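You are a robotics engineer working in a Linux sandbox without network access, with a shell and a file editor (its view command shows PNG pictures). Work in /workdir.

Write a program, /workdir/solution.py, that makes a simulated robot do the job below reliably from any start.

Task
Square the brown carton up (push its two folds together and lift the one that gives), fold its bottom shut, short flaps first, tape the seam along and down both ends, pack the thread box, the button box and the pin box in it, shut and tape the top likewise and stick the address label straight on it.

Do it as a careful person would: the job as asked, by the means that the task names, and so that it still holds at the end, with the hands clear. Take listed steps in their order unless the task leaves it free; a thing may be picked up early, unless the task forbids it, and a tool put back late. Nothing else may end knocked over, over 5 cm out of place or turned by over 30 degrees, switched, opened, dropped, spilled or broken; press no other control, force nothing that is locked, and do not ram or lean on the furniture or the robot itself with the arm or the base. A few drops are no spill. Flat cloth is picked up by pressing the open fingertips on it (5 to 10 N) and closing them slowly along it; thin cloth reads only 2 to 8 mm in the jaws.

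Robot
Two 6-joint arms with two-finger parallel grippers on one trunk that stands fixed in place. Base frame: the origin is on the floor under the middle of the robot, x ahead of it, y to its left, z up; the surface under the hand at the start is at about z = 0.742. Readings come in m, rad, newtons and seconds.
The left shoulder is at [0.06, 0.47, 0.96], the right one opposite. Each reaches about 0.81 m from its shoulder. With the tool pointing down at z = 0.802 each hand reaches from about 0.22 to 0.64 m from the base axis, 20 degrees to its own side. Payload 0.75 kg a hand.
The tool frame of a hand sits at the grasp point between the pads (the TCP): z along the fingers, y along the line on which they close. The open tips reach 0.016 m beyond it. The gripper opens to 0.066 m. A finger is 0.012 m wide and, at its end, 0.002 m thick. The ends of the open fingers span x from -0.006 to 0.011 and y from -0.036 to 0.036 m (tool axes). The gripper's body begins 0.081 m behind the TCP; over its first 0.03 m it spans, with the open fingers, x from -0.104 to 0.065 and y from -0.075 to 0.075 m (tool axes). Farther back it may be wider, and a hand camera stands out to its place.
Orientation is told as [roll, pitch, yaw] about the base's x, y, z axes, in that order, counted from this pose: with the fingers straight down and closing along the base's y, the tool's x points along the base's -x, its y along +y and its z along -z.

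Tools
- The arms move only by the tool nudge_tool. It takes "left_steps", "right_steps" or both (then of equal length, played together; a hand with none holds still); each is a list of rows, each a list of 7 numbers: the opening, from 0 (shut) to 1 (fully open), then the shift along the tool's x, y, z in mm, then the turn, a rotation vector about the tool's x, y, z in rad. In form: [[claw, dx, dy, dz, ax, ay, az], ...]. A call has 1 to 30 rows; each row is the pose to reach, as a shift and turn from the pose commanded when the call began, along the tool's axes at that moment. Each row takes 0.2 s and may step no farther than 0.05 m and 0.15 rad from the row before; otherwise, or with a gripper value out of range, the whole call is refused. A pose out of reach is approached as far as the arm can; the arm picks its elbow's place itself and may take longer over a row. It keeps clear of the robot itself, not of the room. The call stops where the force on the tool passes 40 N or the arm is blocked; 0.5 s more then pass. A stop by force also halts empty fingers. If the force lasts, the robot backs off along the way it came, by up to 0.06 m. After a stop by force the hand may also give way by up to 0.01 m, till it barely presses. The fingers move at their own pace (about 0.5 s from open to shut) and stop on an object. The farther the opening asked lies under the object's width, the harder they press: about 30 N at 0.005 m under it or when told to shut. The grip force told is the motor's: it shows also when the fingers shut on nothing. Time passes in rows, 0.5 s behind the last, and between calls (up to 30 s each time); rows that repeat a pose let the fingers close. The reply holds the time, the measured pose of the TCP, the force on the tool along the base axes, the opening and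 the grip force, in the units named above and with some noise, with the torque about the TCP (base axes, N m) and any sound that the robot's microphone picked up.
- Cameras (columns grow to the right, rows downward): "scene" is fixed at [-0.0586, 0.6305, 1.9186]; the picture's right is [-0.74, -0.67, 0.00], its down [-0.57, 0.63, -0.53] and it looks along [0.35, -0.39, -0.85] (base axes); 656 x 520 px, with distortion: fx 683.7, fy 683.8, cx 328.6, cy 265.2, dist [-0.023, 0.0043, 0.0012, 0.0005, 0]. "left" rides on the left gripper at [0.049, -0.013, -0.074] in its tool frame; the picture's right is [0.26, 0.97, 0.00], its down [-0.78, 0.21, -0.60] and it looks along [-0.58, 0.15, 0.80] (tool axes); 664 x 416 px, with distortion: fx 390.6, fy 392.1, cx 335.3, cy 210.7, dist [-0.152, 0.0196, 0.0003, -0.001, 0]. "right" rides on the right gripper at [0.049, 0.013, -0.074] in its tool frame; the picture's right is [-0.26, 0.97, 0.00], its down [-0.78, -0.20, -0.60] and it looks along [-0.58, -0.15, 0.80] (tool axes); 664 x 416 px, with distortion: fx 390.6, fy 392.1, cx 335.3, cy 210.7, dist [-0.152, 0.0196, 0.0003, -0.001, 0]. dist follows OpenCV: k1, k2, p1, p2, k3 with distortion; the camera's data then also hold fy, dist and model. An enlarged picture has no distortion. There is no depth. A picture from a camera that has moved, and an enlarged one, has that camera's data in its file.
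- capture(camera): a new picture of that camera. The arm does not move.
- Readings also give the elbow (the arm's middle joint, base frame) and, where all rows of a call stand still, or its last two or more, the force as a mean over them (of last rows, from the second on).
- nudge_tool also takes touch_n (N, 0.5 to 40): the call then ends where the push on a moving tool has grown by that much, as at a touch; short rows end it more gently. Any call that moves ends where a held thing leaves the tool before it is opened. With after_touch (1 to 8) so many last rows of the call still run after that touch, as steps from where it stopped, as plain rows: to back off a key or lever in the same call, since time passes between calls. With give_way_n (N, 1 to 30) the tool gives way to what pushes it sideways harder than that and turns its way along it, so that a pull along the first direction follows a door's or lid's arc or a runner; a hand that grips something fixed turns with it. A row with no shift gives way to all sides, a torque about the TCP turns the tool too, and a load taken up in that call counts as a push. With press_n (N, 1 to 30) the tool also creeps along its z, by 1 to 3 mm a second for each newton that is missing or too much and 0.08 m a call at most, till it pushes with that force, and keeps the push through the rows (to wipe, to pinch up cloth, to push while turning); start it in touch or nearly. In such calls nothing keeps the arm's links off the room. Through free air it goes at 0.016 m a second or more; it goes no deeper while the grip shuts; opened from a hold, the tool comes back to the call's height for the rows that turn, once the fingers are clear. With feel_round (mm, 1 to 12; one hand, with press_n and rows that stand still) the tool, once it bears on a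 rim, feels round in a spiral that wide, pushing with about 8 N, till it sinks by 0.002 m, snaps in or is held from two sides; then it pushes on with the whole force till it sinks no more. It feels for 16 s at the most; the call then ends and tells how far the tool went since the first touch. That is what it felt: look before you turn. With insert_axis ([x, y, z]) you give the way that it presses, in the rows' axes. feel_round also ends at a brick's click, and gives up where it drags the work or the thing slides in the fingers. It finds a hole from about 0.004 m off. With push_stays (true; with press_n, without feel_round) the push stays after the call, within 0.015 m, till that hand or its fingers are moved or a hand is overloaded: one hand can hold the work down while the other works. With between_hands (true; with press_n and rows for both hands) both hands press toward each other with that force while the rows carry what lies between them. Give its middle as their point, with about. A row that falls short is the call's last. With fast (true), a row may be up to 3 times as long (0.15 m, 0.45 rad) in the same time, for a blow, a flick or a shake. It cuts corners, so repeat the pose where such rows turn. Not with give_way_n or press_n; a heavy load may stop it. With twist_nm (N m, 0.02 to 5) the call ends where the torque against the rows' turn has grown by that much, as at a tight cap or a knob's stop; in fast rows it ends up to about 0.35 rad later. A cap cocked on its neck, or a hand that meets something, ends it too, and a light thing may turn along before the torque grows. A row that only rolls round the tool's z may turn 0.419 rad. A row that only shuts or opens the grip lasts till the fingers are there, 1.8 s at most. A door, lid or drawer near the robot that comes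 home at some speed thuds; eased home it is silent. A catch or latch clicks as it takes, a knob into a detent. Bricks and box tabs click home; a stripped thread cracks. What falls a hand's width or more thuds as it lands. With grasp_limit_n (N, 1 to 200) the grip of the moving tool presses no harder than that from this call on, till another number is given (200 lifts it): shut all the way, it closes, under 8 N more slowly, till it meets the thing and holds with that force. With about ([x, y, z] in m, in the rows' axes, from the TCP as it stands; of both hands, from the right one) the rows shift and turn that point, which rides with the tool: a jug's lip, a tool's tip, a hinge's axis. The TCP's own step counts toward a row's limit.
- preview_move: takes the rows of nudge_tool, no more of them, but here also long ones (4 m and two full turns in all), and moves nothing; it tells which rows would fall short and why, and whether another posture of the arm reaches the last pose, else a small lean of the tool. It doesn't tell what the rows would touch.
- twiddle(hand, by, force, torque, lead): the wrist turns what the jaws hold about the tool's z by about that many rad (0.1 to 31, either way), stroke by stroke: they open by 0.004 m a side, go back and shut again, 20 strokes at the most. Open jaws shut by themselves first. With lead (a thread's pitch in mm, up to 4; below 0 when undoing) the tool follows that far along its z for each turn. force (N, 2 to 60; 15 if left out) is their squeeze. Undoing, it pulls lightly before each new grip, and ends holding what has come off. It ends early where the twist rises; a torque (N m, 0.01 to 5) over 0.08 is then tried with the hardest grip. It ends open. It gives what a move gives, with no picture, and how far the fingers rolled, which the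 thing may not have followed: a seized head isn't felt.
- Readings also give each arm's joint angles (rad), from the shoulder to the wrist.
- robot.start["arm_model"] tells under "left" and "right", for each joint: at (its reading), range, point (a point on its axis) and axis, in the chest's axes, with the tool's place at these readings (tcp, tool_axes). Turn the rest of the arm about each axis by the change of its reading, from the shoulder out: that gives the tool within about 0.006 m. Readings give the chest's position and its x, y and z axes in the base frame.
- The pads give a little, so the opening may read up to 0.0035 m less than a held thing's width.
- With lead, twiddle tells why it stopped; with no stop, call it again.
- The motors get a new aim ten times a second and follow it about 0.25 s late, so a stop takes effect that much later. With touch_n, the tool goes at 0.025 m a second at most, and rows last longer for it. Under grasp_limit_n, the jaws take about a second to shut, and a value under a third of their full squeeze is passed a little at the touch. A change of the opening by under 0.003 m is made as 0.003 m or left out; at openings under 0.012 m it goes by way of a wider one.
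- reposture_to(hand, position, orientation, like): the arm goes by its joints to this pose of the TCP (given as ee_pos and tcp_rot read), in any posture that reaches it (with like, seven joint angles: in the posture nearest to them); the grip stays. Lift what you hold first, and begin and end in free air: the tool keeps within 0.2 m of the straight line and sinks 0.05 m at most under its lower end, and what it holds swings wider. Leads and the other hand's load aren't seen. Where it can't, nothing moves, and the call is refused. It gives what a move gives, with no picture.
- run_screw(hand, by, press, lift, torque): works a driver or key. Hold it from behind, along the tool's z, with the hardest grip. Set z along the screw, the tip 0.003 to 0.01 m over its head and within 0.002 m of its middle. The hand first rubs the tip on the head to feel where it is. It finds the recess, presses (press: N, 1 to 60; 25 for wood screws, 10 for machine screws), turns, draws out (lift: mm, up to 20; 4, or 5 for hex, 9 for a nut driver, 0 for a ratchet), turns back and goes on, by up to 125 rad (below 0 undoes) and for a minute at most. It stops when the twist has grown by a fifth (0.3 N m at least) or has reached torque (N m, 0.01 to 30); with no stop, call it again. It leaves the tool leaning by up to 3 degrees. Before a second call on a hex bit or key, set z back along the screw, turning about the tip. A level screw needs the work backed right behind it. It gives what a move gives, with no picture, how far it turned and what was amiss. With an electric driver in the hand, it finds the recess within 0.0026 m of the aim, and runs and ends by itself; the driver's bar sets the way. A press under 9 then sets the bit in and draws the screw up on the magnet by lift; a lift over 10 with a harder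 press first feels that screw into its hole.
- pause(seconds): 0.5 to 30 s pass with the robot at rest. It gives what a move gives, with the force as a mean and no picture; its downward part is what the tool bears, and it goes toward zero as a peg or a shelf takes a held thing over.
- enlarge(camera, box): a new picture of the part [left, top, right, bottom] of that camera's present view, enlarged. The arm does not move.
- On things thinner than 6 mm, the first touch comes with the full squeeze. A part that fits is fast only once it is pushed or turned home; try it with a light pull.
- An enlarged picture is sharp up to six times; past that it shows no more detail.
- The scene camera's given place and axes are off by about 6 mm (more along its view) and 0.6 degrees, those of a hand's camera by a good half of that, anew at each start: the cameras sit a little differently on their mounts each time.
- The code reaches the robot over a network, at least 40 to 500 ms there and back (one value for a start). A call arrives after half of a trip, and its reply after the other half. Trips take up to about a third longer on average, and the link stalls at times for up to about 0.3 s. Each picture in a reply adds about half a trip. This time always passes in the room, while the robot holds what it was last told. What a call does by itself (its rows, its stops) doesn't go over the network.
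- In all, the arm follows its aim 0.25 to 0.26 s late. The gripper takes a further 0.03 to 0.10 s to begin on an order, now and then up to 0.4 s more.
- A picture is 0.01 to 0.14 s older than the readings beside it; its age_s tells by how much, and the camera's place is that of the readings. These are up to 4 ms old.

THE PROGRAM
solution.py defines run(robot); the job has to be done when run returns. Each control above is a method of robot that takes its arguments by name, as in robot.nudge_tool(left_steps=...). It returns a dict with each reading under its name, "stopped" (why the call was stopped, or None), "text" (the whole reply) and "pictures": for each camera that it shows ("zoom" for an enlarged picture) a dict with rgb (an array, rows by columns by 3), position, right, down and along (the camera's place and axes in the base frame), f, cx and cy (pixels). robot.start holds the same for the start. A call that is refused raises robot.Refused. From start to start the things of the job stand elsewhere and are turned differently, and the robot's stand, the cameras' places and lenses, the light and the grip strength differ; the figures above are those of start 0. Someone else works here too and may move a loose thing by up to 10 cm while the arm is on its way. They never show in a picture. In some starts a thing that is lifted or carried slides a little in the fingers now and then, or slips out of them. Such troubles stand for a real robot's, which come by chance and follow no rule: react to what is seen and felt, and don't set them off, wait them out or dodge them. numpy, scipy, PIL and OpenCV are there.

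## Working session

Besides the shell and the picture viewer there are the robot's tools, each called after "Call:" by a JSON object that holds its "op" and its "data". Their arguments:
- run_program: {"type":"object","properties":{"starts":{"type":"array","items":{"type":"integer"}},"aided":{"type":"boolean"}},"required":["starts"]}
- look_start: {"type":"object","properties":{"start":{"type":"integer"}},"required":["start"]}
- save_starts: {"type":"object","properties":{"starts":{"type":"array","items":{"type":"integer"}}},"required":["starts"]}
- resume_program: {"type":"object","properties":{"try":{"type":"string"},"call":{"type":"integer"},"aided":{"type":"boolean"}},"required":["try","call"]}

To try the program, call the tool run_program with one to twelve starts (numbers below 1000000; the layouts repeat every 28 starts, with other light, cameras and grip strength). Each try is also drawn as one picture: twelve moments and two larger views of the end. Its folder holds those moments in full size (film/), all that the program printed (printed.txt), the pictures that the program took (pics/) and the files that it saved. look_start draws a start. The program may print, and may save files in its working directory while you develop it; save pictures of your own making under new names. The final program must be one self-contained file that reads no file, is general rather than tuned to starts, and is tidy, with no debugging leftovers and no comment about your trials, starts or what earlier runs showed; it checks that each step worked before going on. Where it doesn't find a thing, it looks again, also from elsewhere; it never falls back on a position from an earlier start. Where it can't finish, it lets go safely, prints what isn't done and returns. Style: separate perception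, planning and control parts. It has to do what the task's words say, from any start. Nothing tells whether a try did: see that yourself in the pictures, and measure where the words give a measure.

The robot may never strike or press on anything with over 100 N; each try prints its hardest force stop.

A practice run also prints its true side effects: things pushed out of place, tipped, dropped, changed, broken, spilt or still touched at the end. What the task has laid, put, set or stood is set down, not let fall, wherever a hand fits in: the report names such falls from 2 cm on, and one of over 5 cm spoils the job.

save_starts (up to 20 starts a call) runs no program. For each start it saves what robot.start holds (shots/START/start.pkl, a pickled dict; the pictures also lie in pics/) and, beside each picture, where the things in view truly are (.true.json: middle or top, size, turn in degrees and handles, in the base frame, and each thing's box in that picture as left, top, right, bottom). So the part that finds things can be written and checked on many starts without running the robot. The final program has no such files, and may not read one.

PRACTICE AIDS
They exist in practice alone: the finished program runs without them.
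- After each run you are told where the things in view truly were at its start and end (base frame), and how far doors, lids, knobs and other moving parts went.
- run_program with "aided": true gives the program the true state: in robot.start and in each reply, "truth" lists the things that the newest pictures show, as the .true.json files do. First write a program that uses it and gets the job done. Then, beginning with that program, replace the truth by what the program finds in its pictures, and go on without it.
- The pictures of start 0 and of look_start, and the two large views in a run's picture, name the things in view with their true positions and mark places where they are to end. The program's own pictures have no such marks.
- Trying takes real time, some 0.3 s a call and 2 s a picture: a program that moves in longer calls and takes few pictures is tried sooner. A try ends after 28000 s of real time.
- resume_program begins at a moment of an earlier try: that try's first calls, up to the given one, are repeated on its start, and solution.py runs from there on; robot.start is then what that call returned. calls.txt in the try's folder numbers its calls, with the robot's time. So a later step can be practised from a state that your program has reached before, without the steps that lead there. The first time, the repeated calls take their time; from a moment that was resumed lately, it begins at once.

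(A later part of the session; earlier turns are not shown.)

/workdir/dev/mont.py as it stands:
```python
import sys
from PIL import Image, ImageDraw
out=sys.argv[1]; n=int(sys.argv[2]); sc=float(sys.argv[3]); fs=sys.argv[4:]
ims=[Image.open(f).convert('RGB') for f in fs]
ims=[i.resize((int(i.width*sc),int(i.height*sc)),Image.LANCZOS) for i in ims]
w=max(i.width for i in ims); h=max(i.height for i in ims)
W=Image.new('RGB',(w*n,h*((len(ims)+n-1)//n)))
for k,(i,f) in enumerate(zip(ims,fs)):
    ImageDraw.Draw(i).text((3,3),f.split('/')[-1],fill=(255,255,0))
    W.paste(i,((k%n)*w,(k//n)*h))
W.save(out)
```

View /workdir/view/a.png

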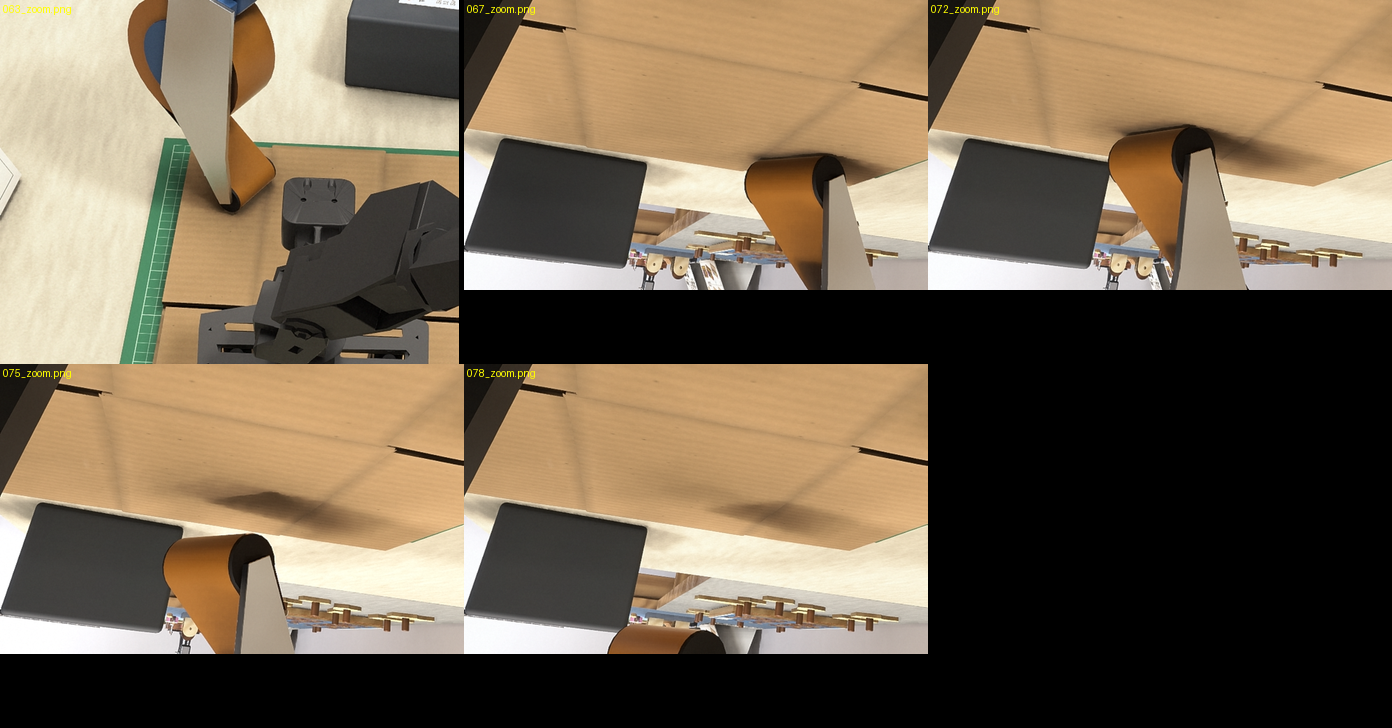

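```bash
cd /workdir && ls runs | tail -5 && cat dev/lib.py
```

```text
022_start15
023_start15
024_start15
025_start15
026_start15
import numpy as np, pickle, os, sys
from scipy.spatial.transform import Rotation as Rot
np.set_printoptions(precision=4,suppress=True,linewidth=200)
A=np.array
R0=np.diag([-1.,1,-1]); X,Y,Z=np.eye(3)
def unit(v): v=A(v,float); return v/np.linalg.norm(v)
def rv(v): return Rot.from_rotvec(v).as_matrix()
def lg(R): return Rot.from_matrix(R).as_rotvec()
def Rz(a): return rv([0,0,np.radians(a)])
def Rx(a): return rv([np.radians(a),0,0])
def Ry(a): return rv([0,np.radians(a),0])
def from_rpy(r): return Rot.from_euler('xyz',r).as_matrix()@R0
def to_rpy(R): return Rot.from_matrix(R@R0).as_euler('xyz')
def ori(head,tilt,roll=0):
    """tool leaning by tilt from straight down, tip toward heading head; roll about own z"""
    return Rz(head)@Ry(-tilt)@R0@Rz(roll)
def zy(z,y):
    z=unit(z); y=unit(A(y,float)-z*np.dot(y,z)); return np.column_stack([np.cross(y,z),y,z])
SH={'left':A([.06,.47,.96]),'right':A([.06,-.47,.96])}
LO=A([-3.05,-1.815,.035,-3.05,-1.83,-3.05]); HI=A([3.05,1.2217,3.1,3.05,2.199,3.05])
def ik(side,p,R,near=None):
    w=A(p)-0.2*R[:,2]-SH[side]; az=np.arctan2(w[1],w[0]); r=np.hypot(w[0],w[1]); d=np.hypot(r,w[2])
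    if d>0.6055: return None
    a=np.arctan2(r,w[2])-np.arccos((0.3058**2+d*d-.09)/(2*.3058*d))
    f=np.arctan2(r-.3058*np.sin(a),w[2]-.3058*np.cos(a))
    q1=a-.196; q3=f-q1
    M=(rv([0,0,az])@rv([0,f,0])).T@R
    e=A([np.arctan2(M[1,2],M[0,2]),np.arccos(np.clip(M[2,2],-1,1)),np.arctan2(M[2,1],-M[2,0])])
    n=A([0,1,0.]) if near is None else near[3:]
    c=[n+(x-n+np.pi)%(2*np.pi)-np.pi for x in (e,A([e[0]+np.pi,-e[1],e[2]+np.pi]))]
    return np.r_[az,q1,q3,min(c,key=lambda x:np.abs(x-n).sum())]
def chain(side,q):
    S=SH[side]; Ra=rv([0,0,q[0]]); ay=Ra[:,1]
    E=S+Ra@rv([0,q[1]+.196,0])[:,2]*.3058; F=Ra@rv([0,q[1]+q[2],0]); W=E+.3*F[:,2]
    G=F@rv([0,0,q[3]]); Rt=G@rv([0,q[4],0]); P=W+.2*Rt[:,2]
    return A([Z,ay,ay,F[:,2],G[:,1],Rt[:,2]]),A([S,S,E,W,W,W]),P,Rt@rv([0,0,q[5]])
def fk(side,q): return chain(side,q)[2:]
def jac(side,q):
    ax,pt,P,R=chain(side,q); return np.c_[np.cross(ax,P-pt),ax].T
KP=A([75,380,400,65,170,30.]); FR=A([.003,.013,.007,.004,.005,.007])
LOAD={'left':(0,np.zeros(3)),'right':(0,np.zeros(3))}
def grav(side,q):
    ax,pt,P,R=chain(side,q); S,E,W=pt[0],pt[2],pt[3]; t=np.zeros(6)
    for m,c,n in ((.79,S+(E-S)*.69,2),(.73,E+(W-E)*.62,4),(.705,W+.1*R[:,2]-.008*R[:,0],6),(LOAD[side][0],P+R@LOAD[side][1],6)):
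        t[:n]+=(ax[:n]*np.cross(c-pt[:n],[0,0,-9.81*m])).sum(1)
    return t
LOG=open('log.txt','a',buffering=1); TR=open('trace.pkl','ab')
def log(*a): print(*a,file=LOG)
SKIP=('left_','right_','time_s','chest','left joints','right joints','stops so far')
class Bot:
    """aim: where the hand is meant to be (as read); cmd: pose commanded; push: force it is meant to exert"""
    KEYS=('cmd','aim','grip','n','dir','push','mem','bias')
    def __init__(s,robot,state=None):
        s.r=robot; s.last=robot.start; s.n=0; s.mem={}
        if state: s.__dict__.update(pickle.load(open(state,'rb')))
        else:
            s.cmd={h:(A(s.last[h+'_ee_pos']),R0.copy()) for h in SH}; s.grip={h:1. for h in SH}
            s.aim={h:s.pose(h) for h in SH}; s.dir={h:np.zeros(6) for h in SH}; s.push={h:np.zeros(3) for h in SH}
            s.mem['scene']=robot.start['pictures']['scene']
            s.bias={h:np.zeros(6) for h in SH}
            for h in SH: s.sync(h,s.pose(h)[0]+.02*Z,R0)
    def sync(s,h,p,R,**k):
        s.call('reposture_to',hand=h,position=[float(x) for x in p],orientation=[float(x) for x in to_rpy(R)],**k)
        s.cmd[h]=(A(p,float),R.copy()); s.aim[h]=s.pose(h); s.push[h]=np.zeros(3); s.bias[h]=np.zeros(6)
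        q=s.q(h); s.dir[h]=np.clip((ik(h,p,R,q)-q+grav(h,q)/KP)/FR,-1,1)
    def settle(s,*hs,tol=.001,n=3):
        for i in range(n):
            W={}
            for h in hs:
                p,R=s.pose(h)
                if np.linalg.norm(p-s.aim[h][0])>tol:
                    q=s.q(h); e=ik(h,*s.aim[h],q)-q; e[np.abs(e)<.001]=0
                    d=np.where(e!=0,np.sign(e),s.dir[h]); s.bias[h]=s.bias[h]+e*np.where(d*s.dir[h]>0,1,.5); s.dir[h]=d; W[h]=s.aim[h]
            if not W: break
            s.go(**W)
    def save(s,name):
        pickle.dump({k:getattr(s,k) for k in s.KEYS},open(name+'.pkl','wb')); log('CKPT',name,'call',s.n)
    def call(s,name,**k):
        r=getattr(s.r,name)(**k); s.n+=1
        if 'left_ee_pos' in r: s.last=r
        if name=='nudge_tool': pickle.dump((s.n,k,s.cmd,{a:b for a,b in r.items() if a!='pictures'}),TR); TR.flush()
        return r
    def pose(s,h): return A(s.last[h+'_ee_pos']),from_rpy(s.last[h+'_tcp_rot'])
    def q(s,h): return A(s.last[h+'_joint angles'])[[0,1,3,4,5,6]]*(A([-1,1,1,-1,1,-1]) if h=='left' else 1)
    def force(s,h): return A(s.last[h+'_contact_force'])
    def go(s,left=None,right=None,v=0.03,w=0.12,hold=0,**opt):
        """left/right: (p,R[,grip[,push]]) or list of these, of equal length"""
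        W={h:(x if isinstance(x,list) else [x]) for h,x in (('left',left),('right',right)) if x is not None}
        cur={h:(*s.aim[h],s.grip[h],s.push[h]) for h in W}; path={h:[] for h in W}
        for i in range(len(next(iter(W.values())))):
            n=1; nx={}
            for h in W:
                t=tuple(W[h][i])+(None,)*3; nx[h]=tuple(c if a is None else A(a,float) for a,c in zip(t,cur[h]))
                n=max(n,*(int(np.ceil(x-1e-6)) for x in (np.linalg.norm(nx[h][0]-cur[h][0])/v,np.linalg.norm(lg(cur[h][1].T@nx[h][1]))/w,np.linalg.norm(nx[h][3]-cur[h][3])/4)))
            for h in W:
                (p0,Ra,g0,f0),(p1,Rb,g1,f1)=cur[h],nx[h]; d=lg(Ra.T@Rb)
                path[h]+=[(p0+(p1-p0)*k/n,Ra@rv(d*k/n),g1,f0+(f1-f0)*k/n) for k in range(1,n+1)]
            cur=nx
        C={}
        for h in W:
            path[h]+=[path[h][-1]]*hold; q=ik(h,*s.aim[h],s.q(h)); d=s.dir[h]; C[h]=[]; prev=s.cmd[h]; f0=s.push[h]
            for i,(p,R,g,f) in enumerate(path[h]):
                q2=ik(h,p,R,q)
                if q2 is None or (q2<LO).any() or (q2>HI).any(): raise RuntimeError(f'{h} unreachable row {i}/{len(path[h])} {p} {q2}')
                if np.abs(q2-q).max()>.6: log('   fast joint',h,i,q,q2)
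                d=np.clip(d+(q2-q+jac(h,q2)[:3].T@(f-f0)/KP)/.003,-1,1); q=q2; f0=f
                pc,Rc=fk(h,q+(jac(h,q)[:3].T@f-grav(h,q))/KP+FR*d+s.bias[h])
                e=pc-prev[0]; t=lg(prev[1].T@Rc); prev=(prev[0]+e*min(1,.049/max(1e-9,np.linalg.norm(e))),prev[1]@rv(t*min(1,.148/max(1e-9,np.linalg.norm(t)))))
                C[h].append((*prev,g,d))
        N=len(path[h]); k=int(np.ceil(N/30)); m=int(np.ceil(N/k))
        for a in range(0,N,m):
            kw=dict(opt)
            for h in W:
                p0,Ra=s.cmd[h]
                kw[h+'_steps']=[[float(g),*map(float,1000*Ra.T@(p-p0)),*map(float,lg(Ra.T@R))] for p,R,g,d in C[h][a:a+m]]
            r=s.call('nudge_tool',**kw)
            extra=[l[:130] for l in r['text'].split('\n') if l and not l.startswith(SKIP) and 'as much as was asked' not in l]
            if extra: log('   !',s.n,extra)
            for h in W:
                rows=C[h][a:a+m]; i=len(rows)-1
                if r['stopped'] or 'out of reach' in r['text']:
                    pm=s.pose(h)[0]; P=A([s.cmd[h][0]]+[x[0] for x in rows]); best=None
                    for j in range(len(rows)):
                        e=P[j+1]-P[j]; t=np.clip((pm-P[j])@e/max(e@e,1e-12),0,1); x=P[j]+t*e
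                        if best is None or np.linalg.norm(x-pm)<best[0]: best=(np.linalg.norm(x-pm),j,x)
                    i=best[1]; s.cmd[h]=(best[2],rows[i][1]); s.aim[h]=(pm,path[h][a+i][1]); s.push[h]=np.zeros(3)
                else: s.cmd[h]=rows[i][:2]; s.aim[h]=path[h][a+i][:2]; s.push[h]=path[h][a+i][3]
                s.grip[h]=rows[i][2]; s.dir[h]=rows[i][3]
            if 'commanded pose is now the measured' in r['text']:
                s.cmd={h:s.pose(h) for h in SH}; s.aim=dict(s.cmd); s.push={h:np.zeros(3) for h in SH}
            if r['stopped'] or 'out of reach' in r['text']: return r
        return r
    def goq(s,h,p,R,g=None,near=None,**k):
        q0=ik(h,*s.aim[h],s.q(h)); q1=ik(h,p,R,q0 if near is None else near); n=int(np.abs(q1-q0).max()/.08)+1
        return s.go(**{h:[(*fk(h,q0+(q1-q0)*i/n),g) for i in range(1,n+1)]},**k)
    def by(s,h,d,**k): return s.go(**{h:(s.aim[h][0]+d,None)},**k)
    def feel(s,h,d,dist=.03,step=.003):
        """steps along d till the hand stays behind; returns where it stopped"""
        d=unit(d); s.by(h,step*d); lag0=(s.aim[h][0]-s.pose(h)[0])@d
        for i in range(int(dist/step)):
            s.by(h,step*d); lag=(s.aim[h][0]-s.pose(h)[0])@d
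            if lag-lag0>step*.9: log('      feel',h,s.pose(h)[0],round(lag*1000,1),s.force(h).round(1)); return s.pose(h)[0]
            lag0=min(lag,lag0+.0005)
    def show(s,tag='',*hs):
        o=f'[{s.n}] {tag} '
        for h in hs or SH:
            p,R=s.pose(h); o+=f"{h[0]} p{p} e{np.round((p-s.aim[h][0])*1000).astype(int)} r{np.round(np.degrees(lg(R@s.aim[h][1].T))).astype(int)} F{s.force(h).round().astype(int)} g{s.last[h+'_grip_width']*1000:.0f} | "
        log(o)
    def truth(s): return {t['name']:t for t in s.last.get('truth',[])}
    def cap(s,c='scene'):
        r=s.call('capture',camera=c); s.last=dict(s.last,truth=r.get('truth',[])); return r['pictures'][c]
    def zoom(s,p,rad,c='scene',cam=None):
        cam=cam or s.mem['scene']; d=A(p)-cam['position']; z=d@cam['along']; u=cam['f']*(d@cam['right'])/z+cam['cx']; v=cam['f']*(d@cam['down'])/z+cam['cy']; k=cam['f']*rad/z
        H,Wd=cam['rgb'].shape[:2]
        r=s.call('enlarge',camera=c,box=[int(max(0,u-k*1.25)),int(max(0,v-k)),int(min(Wd,u+k*1.25)),int(min(H,v+k))]); s.last=dict(s.last,truth=r.get('truth',[])); return r['pictures']['zoom']
    def angles(s,tag=''):
        T=s.truth(); o=' '.join(f"{''.join(w[0] if w!='back' else 'K' for w in n.split()[2:])}={t['now']:.0f}" for n,t in sorted(T.items()) if 'now' in t and (abs(t['now'])>.9 and 'back wall' not in n))
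        c=T.get('brown carton'); log('     ',tag,o, (c['centre'],c['yaw'],c['tilt']) if c else '')
def tip(p,R,d=0.016): return A(p,float)-d*R[:,2]
def tube(b):
    """truth: A corner on the table, u, v, wall angle"""
    b.cap(); T=b.truth(); c=T['brown carton']; u=Rz(c['yaw'])[:,0]; C=A(c['centre']); C[2]=.7454
    th=T['brown carton left wall']['now'] if 'brown carton left wall' in T else 180-T['brown carton back wall']['now']
    return C-.1*u,u,np.cross(Z,u),th,c['yaw']
def wall(u,t): t=np.radians(t); return np.cos(t)*u+np.sin(t)*Z

ROLLER=A([.141,-.0505,0]); 
def gunR(w,beta):
    W=Rz(w)[:,0]; T=np.cross(Z,W); g=-wall(T,beta); return np.column_stack([g,np.cross(-W,g),-W])
def gun_pose(t,R):
    """pose of the gun from its truth, R: first guess"""
    from scipy.optimize import least_squares
    c=A(t['centre']); h=A(t['handles'][0])-c
    def f(x):
        Q=rv(x)@R; g=Q[:,0]
        return np.r_[(Q@[-.094,-.0175,0]-h)/.001,(Q[2,2]-np.cos(np.radians(t['tilt'])))/.01,g@Rz(t['yaw'])[:,1]/.01,x/.5]
    Q=rv(least_squares(f,np.zeros(3)).x)@R; return c+Q@ROLLER,Q
```

```bash
cd /workdir && cat solution.py && cat dev/model.py && cat dev/fake.py && cat dev/V dev/L
```

```text
import sys; sys.path.insert(0,'/workdir/dev')
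from lib import *
def run(robot):
    b=Bot(robot,'/workdir/runs/025_start15/press.pkl'); LOAD['right']=(.45,b.mem['gp']+b.mem['gR']@[-.11,.05,0])
    def gun(tag,learn=False):
        b.cap(); T=b.truth(); t=T.get('blue tape gun'); b.show(tag,'right'); p,R=b.pose('right')
        if t:
            P,Q=gun_pose(t,R@b.mem['gR']); log('      roller',P,'inhand',np.degrees(lg(b.mem['gR'].T@R.T@Q)).round(0),'plane',np.degrees(np.arcsin(Q[2,2])).round(),'beta',np.degrees(np.arctan2(-Q[2,0],-Q[:,0]@TT)).round(),[(k,v['centre'],v.get('size')) for k,v in T.items() if 'tape' in k and 'gun' not in k],T.get('brown carton',{}).get('centre'))
    def at(P,beta): R=gunR(w,beta)@b.mem['gR'].T; return P-R@b.mem['gp'],R
    w=60; TT=Rz(w)[:,1]; S=b.aim['right'][0]+b.aim['right'][1]@b.mem['gp']
    cam=b.cap('left')
    def look(): b.zoom(A([.48,-.08,.78]),.08,'left',cam)
    b.go(right=(*at(S,80),0,-12*Z)); gun('press'); look()
    for d in (.03,.07): b.go(right=at(S+d*TT,80),v=.01); gun(f'roll {d}')
    look(); S=S+.07*TT
    b.go(right=(*at(S+.02*Z,80),0,0*Z),v=.01); gun('lift'); look(); b.go(right=at(S+.06*Z,80),v=.01); gun('lift'); look();  b.go(right=at(S+.08*Z+.04*TT,80),v=.01); gun('lift'); look(); b.zoom(S,.15)
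from lib import *
from scipy.spatial import ConvexHull
import cv2, itertools
def box(x,y,z): return A(list(itertools.product(x,y,z)),float)
def hand_parts(side,g):
    h=g*.033; P={}
    for s in (-1,1):
        P[f'finger{s}']=np.vstack([box((-.003,.009),(s*h,s*(h+.002)),(.016,)),box((-.027,.028),(s*h,s*(h+.02)),(-.054,)),box((-.02,.02),(s*h,s*(h+.022)),(-.078,))])
    c=-.013 if side=='left' else .013
    P['rail']=box((-.03,.032),(-.075,.075),(-.106,-.078)); P['cam']=box((.03,.066),(c-.012,c+.012),(-.094,-.070))
    P['d405']=box((-.118,-.06),(-.022,.022),(-.14,-.092)); P['mount']=box((-.06,-.03),(-.02,.02),(-.135,-.085)); P['wrist']=box((-.032,.04),(-.035,.035),(-.22,-.106))
    return P
def arm_parts(side,p,R,g):
    P={side[0]+':'+k:v@R.T+p for k,v in hand_parts(side,g).items()}
    q=ik(side,p,R)
    if q is not None:
        Ra=rv([0,0,q[0]]); U=Ra@rv([0,q[1]+.196,0]); F=Ra@rv([0,q[1]+q[2],0]); E=SH[side]+.3058*U[:,2]
        P[side[0]+':upper']=box((-.025,.025),(-.03,.03),(0,.3))@U.T+SH[side]
        P[side[0]+':fore']=box((-.025,.025),(-.025,.025),(-.02,.2))@F.T+E; P[side[0]+':fore2']=box((-.035,.035),(-.035,.035),(.2,.32))@F.T+E
    return P
def obox(c,size,R): s=A(size)/2; return box((-s[0],s[0]),(-s[1],s[1]),(-s[2],s[2]))@R.T+c
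_F={}
def sep(a,b):
    """lower bound of distance (negative: overlap) between convex point sets, by separating axes"""
    def axes(v):
        H=ConvexHull(v); n=np.unique(np.round(H.equations[:,:3],3),axis=0); return n
    na,nb=axes(a),axes(b); N=np.vstack([na,nb,np.cross(na[:,None],nb[None]).reshape(-1,3),a.mean(0)-b.mean(0)])
    L=np.linalg.norm(N,axis=1); N=N[L>1e-3]/L[L>1e-3,None]; pa,pb=a@N.T,b@N.T
    return max((pa.min(0)-pb.max(0)).max(),(pb.min(0)-pa.max(0)).max())
def clash(P,Q,lim=.01):
    o=[]
    for k,a in P.items():
        for m,b in Q.items():
            if ((a.min(0)-b.max(0)>lim)|(b.min(0)-a.max(0)>lim)).any(): continue
            d=sep(a,b)
            if d<lim: o.append((k,m,int(round(d*1000))))
    return o
def draw(P,views=((-90,0),(0,0),(0,90)),c=(.42,0,.88),half=.33,px=460):
    """views: (heading of sight, pitch down)"""
    out=[]
    for hd,pt in views:
        V=Rz(hd)@Ry(pt); al,ri,up=V[:,0],-V[:,1],V[:,2]; im=np.full((px,px,3),235,np.uint8); zb=np.full((px,px),9.); yy,xx=np.mgrid[:px,:px]
        for k,v in P.items():
            col=A({'l':(200,110,90),'r':(90,110,200),'c':(90,150,200),'g':(40,140,240)}.get(k[0],(140,150,140)) if k[1]==':' else (140,150,140))
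            H=ConvexHull(v); w=np.c_[(v-c)@ri/half*px/2+px/2,-(v-c)@up/half*px/2+px/2,(v-c)@al]
            for s,e in zip(H.simplices,H.equations):
                if e[:3]@al>-1e-3: continue
                m=np.zeros((px,px),np.uint8); cv2.fillConvexPoly(m,np.int32(w[s,:2].round()),1); m=m>0
                try: co=np.linalg.solve(np.c_[w[s,:2],np.ones(3)],w[s,2])
                except Exception: continue
                z=np.clip(co[0]*xx+co[1]*yy+co[2],w[s,2].min(),w[s,2].max()); m&=z<zb; zb[m]=z[m]; im[m]=np.clip(col*(.75+.35*e[:3]@unit([-.5,.3,.8])),0,255)
        out.append(im)
    return np.hstack(out)
"""dry run: python3 dev/fake.py START  (no physics but the table)"""
import sys,os,pickle,json,runpy
os.makedirs('/tmp/fake',exist_ok=True); os.chdir('/tmp/fake')
for f in ('log.txt','trace.pkl'):
    if os.path.exists(f): os.remove(f)
sys.path.insert(0,'/workdir/dev')
from lib import *
import lib
class Robot:
    class Refused(Exception): pass
    def __init__(s,n):
        s.start=pickle.load(open(f'/workdir/shots/{n}/start.pkl','rb')); s.T=json.load(open(f'/workdir/shots/{n}/pics/000_scene.true.json'))['things']
        s.T+=[dict(name='blue tape gun',centre=[.583,-.398,.769],yaw=109.,tilt=0,handles=[])]*(n==15); s.start['truth']=s.T; s.r=dict(s.start); s.cmd={h:(A(s.r[h+'_ee_pos']),R0) for h in SH}
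        s.q={h:ik(h,*s.cmd[h]) for h in SH}
    def _set(s,h,p,R,g=None):
        q=ik(h,p,R,s.q[h])
        if q is None: return
        s.q[h]=q; p,R=fk(h,q+grav(h,q)/KP); p[2]=max(p[2],.742-.016*R[2,2]); q=ik(h,p,R,q)
        if q is None: return
        s.r[h+'_ee_pos']=list(p); s.r[h+'_tcp_rot']=list(to_rpy(R)); s.r[h+'_joint angles']=list(np.insert(q*(A([-1,1,1,-1,1,-1]) if h=='left' else 1),2,0))
        if g is not None: s.r[h+'_grip_width']=.066*g
    def _out(s): return dict(s.r,text='',stopped=None,pictures={})
    def nudge_tool(s,left_steps=None,right_steps=None,**k):
        for h,rows in (('left',left_steps),('right',right_steps)):
            if rows:
                p,R=s.cmd[h]
                for w in rows: s.cmd[h]=(p+R@A(w[1:4])/1000,R@rv(w[4:])); s._set(h,*s.cmd[h],w[0])
        return s._out()
    def reposture_to(s,hand,position,orientation,**k):
        s.cmd[hand]=(A(position),from_rpy(orientation)); s.q[hand]=ik(hand,*s.cmd[hand]); s._set(hand,*s.cmd[hand]); return s._out()
    def pause(s,**k): return s._out()
    def capture(s,camera): return dict(s._out(),pictures=s.start['pictures'])
    def enlarge(s,camera,box): return dict(s._out(),pictures={'zoom':s.start['pictures'][camera]})
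runpy.run_path('/workdir/solution.py')['run'](Robot(int(sys.argv[1]) if len(sys.argv)>1 else 15)); print('dry run ok')
#!/bin/bash
# V cols scale [glob-suffix] : montage of last run's pictures
R=$(ls -d /workdir/runs/* | tail -1); python3 /workdir/dev/mont.py /workdir/view/a.png $1 $2 $(ls $R/pics/*.png | grep -v '/000_' | grep -E "${3:-.}" | tail -${4:-12})
#!/bin/bash
R=$(ls -d /workdir/runs/* | tail -1); echo $R; cut -c1-${1:-260} $R/log.txt
```

View /workdir/start0/pics/000_scene.png

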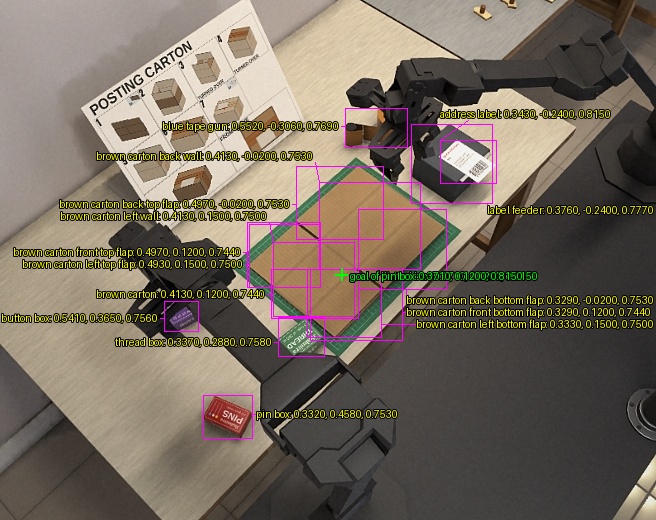

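```bash
cd /workdir && python3 -c "
import json
d=json.load(open('shots/15/pics/000_scene.true.json'))
for k,v in d.items():
    if k!='things': print(k,v)
for t in d['things']: print({k:v for k,v in t.items() if k!='box'})
"; ls runs/*/pics | head -150 | tr '\n' ' '; ls view; cat runs/026_start15/printed.txt | tail -20; ls runs/026_start15
```

```text
time_s 0.0
{'name': 'brown carton', 'centre': [0.463, 0.07, 0.744], 'size': [0.2, 0.096, 0.004], 'yaw': -90.0, 'tilt': 0, 'foot_top_z': [0.742, 0.745]}
{'name': 'thread box', 'centre': [0.415, 0.301, 0.757], 'size': [0.105, 0.052, 0.034], 'yaw': -29.0, 'tilt': 0, 'foot_top_z': [0.74, 0.774]}
{'name': 'brown carton inside', 'top': [0.421, 0.07, 0.815], 'size': [0.188, 0.128], 'yaw': -90.0}
{'name': 'button box', 'centre': [0.637, 0.262, 0.756], 'size': [0.082, 0.048, 0.032], 'yaw': -46.0, 'tilt': 0, 'foot_top_z': [0.74, 0.772]}
{'name': 'pin box', 'centre': [0.379, 0.451, 0.753], 'size': [0.072, 0.044, 0.026], 'yaw': -121.0, 'tilt': 0, 'foot_top_z': [0.74, 0.766]}
{'name': 'address label', 'centre': [0.354, -0.325, 0.815], 'size': [0.062, 0.1, 0.0], 'yaw': -98.0, 'tilt': 0, 'foot_top_z': [0.814, 0.816]}
{'name': 'brown carton back bottom flap', 'centre': [0.378, -0.07, 0.753], 'handles': [[0.351, -0.102, 0.753]], 'moves': 'turns', 'axis': [-0.01, -1.0, 0.0], 'pivot': [0.414, -0.07, 0.753], 'now': 0.0, 'shut_open': [90.0, 0.0]}
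{'name': 'brown carton left bottom flap', 'centre': [0.383, 0.1, 0.75], 'handles': [[0.356, 0.078, 0.751]], 'moves': 'turns', 'axis': [-0.01, -1.0, 0.03], 'pivot': [0.419, 0.1, 0.75], 'now': 0.0, 'shut_open': [90.0, 0.0]}
{'name': 'brown carton front bottom flap', 'centre': [0.379, 0.07, 0.744], 'handles': [[0.352, 0.103, 0.744]], 'moves': 'turns', 'axis': [0.01, 1.0, 0.0], 'pivot': [0.415, 0.07, 0.744], 'now': 0.0, 'shut_open': [90.0, 0.0]}
{'name': 'brown carton back wall', 'centre': [0.462, -0.07, 0.753], 'moves': 'turns', 'axis': [-1.0, 0.01, 0.0], 'pivot': [0.461, -0.17, 0.751], 'now': 178.0, 'shut_open': [90.0, 0.0]}
{'name': 'brown carton left wall', 'centre': [0.463, 0.1, 0.75], 'moves': 'turns', 'axis': [-1.0, 0.01, 0.0], 'pivot': [0.462, 0.03, 0.751], 'now': 2.0, 'shut_open': [90.0, 0.0]}
{'name': 'brown carton left top flap', 'centre': [0.543, 0.099, 0.75], 'handles': [[0.57, 0.099, 0.75]], 'moves': 'turns', 'axis': [0.01, 1.0, -0.03], 'pivot': [0.507, 0.1, 0.75], 'now': 0.0, 'shut_open': [90.0, 0.0]}
{'name': 'brown carton back top flap', 'centre': [0.546, -0.071, 0.753], 'handles': [[0.573, -0.071, 0.753]], 'moves': 'turns', 'axis': [0.01, 1.0, 0.0], 'pivot': [0.51, -0.07, 0.753], 'now': 0.0, 'shut_open': [90.0, 0.0]}
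{'name': 'brown carton front top flap', 'centre': [0.547, 0.069, 0.744], 'handles': [[0.574, 0.069, 0.744]], 'moves': 'turns', 'axis': [-0.01, -1.0, 0.0], 'pivot': [0.511, 0.069, 0.744], 'now': 0.0, 'shut_open': [90.0, 0.0]}
{'name': 'label feeder', 'centre': [0.386, -0.329, 0.777], 'size': [0.12, 0.118, 0.075], 'yaw': -98.0, 'tilt': 0, 'foot_top_z': [0.74, 0.815]}
runs/003_start4/pics: 000_left.json 000_left.png 000_right.json 000_right.png 000_scene.json 000_scene.png 002_scene.json 002_scene.png 003_zoom.json 003_zoom.png 004_zoom.json 004_zoom.png 005_zoom.json 005_zoom.png 006_zoom.json 006_zoom.png 007_zoom.json 007_zoom.png 008_zoom.json 008_zoom.png  runs/004_start4/pics: 000_left.json 000_left.png 000_right.json 000_right.png 000_scene.json 000_scene.png 006_zoom.json 006_zoom.png 007_left.json 007_left.png 008_right.json 008_right.png 030_zoom.json 030_zoom.png  runs/005_start4/pics: 000_left.json 000_left.png 000_right.json 000_right.png 000_scene.json 000_scene.png 004_zoom.json 004_zoom.png 006_zoom.json 006_zoom.png 008_zoom.json 008_zoom.png 026_zoom.json 026_zoom.png 039_zoom.json 039_zoom.png  runs/006_start4/pics: 000_left.json 000_left.png 000_right.json 000_right.png 000_scene.json 000_scene.png 018_zoom.json 018_zoom.png 031_zoom.json 031_zoom.png  runs/007_start4/pics: 000_left.json 000_left.png 000_right.json 000_right.png 000_scene.json 000_scene.png 008_zoom.json 008_zoom.png 024_zoom.json 024_zoom.png  runs/008_start4/pics: 000_left.json 000_left.png 000_right.json 000_right.png 000_scene.json 000_scene.png 008_zoom.json 008_zoom.png 021_zoom.json 021_zoom.png  runs/009_start15/pics: 000_left.json 000_left.png 000_right.json 000_right.png 000_scene.json 000_scene.png 010_zoom.json 010_zoom.png 023_zoom.json 023_zoom.png  runs/010_start15/pics: 000_left.json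 000_left.png 000_right.json 000_right.png 000_scene.json 000_scene.png 001_scene.json 001_scene.png 021_zoom.json 021_zoom.png 025_scene.json 025_scene.png 045_zoom.json 045_zoom.png 049_scene.json 049_scene.png 069_zoom.json 069_zoom.png 073_scene.json 073_scene.png 093_zoom.json 093_zoom.png  runs/011_start15/pics: 000_left.json 000_left.png 000_right.json 000_right.png 000_scene.json 000_scene.png  runs/012_start15/pics: 000_left.json 000_left.png 000_right.json 000_right.png 000_scene.json 000_scene.png 054_left.json 054_left.png 055_right.json 055_right.png 056_zoom.json 056_zoom.png 058_left.json a.png
b.png
m0.png
m1.png
Traceback (most recent call last):
  File "solution.py", line 16, in run
    b.go(right=(*at(S+.02*Z,80),0,0*Z),v=.01); gun('lift'); look(); b.go(right=at(S+.06*Z,80),v=.01); gun('lift'); look();  b.go(right=at(S+.08*Z+.04*TT,80),v=.01); gun('lift'); look(); b.zoom(S,.15)
                                                                                                                            ~~~~^^^^^^^^^^^^^^^^^^^^^^^^^^^^^^^^^^^
  File "/workdir/dev/lib.py", line 104, in go
    if q2 is None or (q2<LO).any() or (q2>HI).any(): raise RuntimeError(f'{h} unreachable row {i}/{len(path[h])} {p} {q2}')
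                                                     ^^^^^^^^^^^^^^^^^^^^^^^^^^^^^^^^^^^^^^^^^^^^^^^^^^^^^^^^^^^^^^^^^^^^^^
RuntimeError: right unreachable row 1/5 [ 0.4689 -0.0557  1.0444] [ 0.7781  0.2593  1.524  -3.0537 -0.4775  2.7088]
calls.txt
film
film.png
log.txt
pics
printed.txt
solution.py
trace.pkl
```

```bash
cd /workdir && python3 dev/mont.py view/a.png 3 0.7 runs/003_start4/pics/00[3-8]_zoom.png; python3 dev/mont.py view/b.png 3 0.7 $(ls runs/026_start15/pics/*zoom.png)
```

```text
(no output)
```

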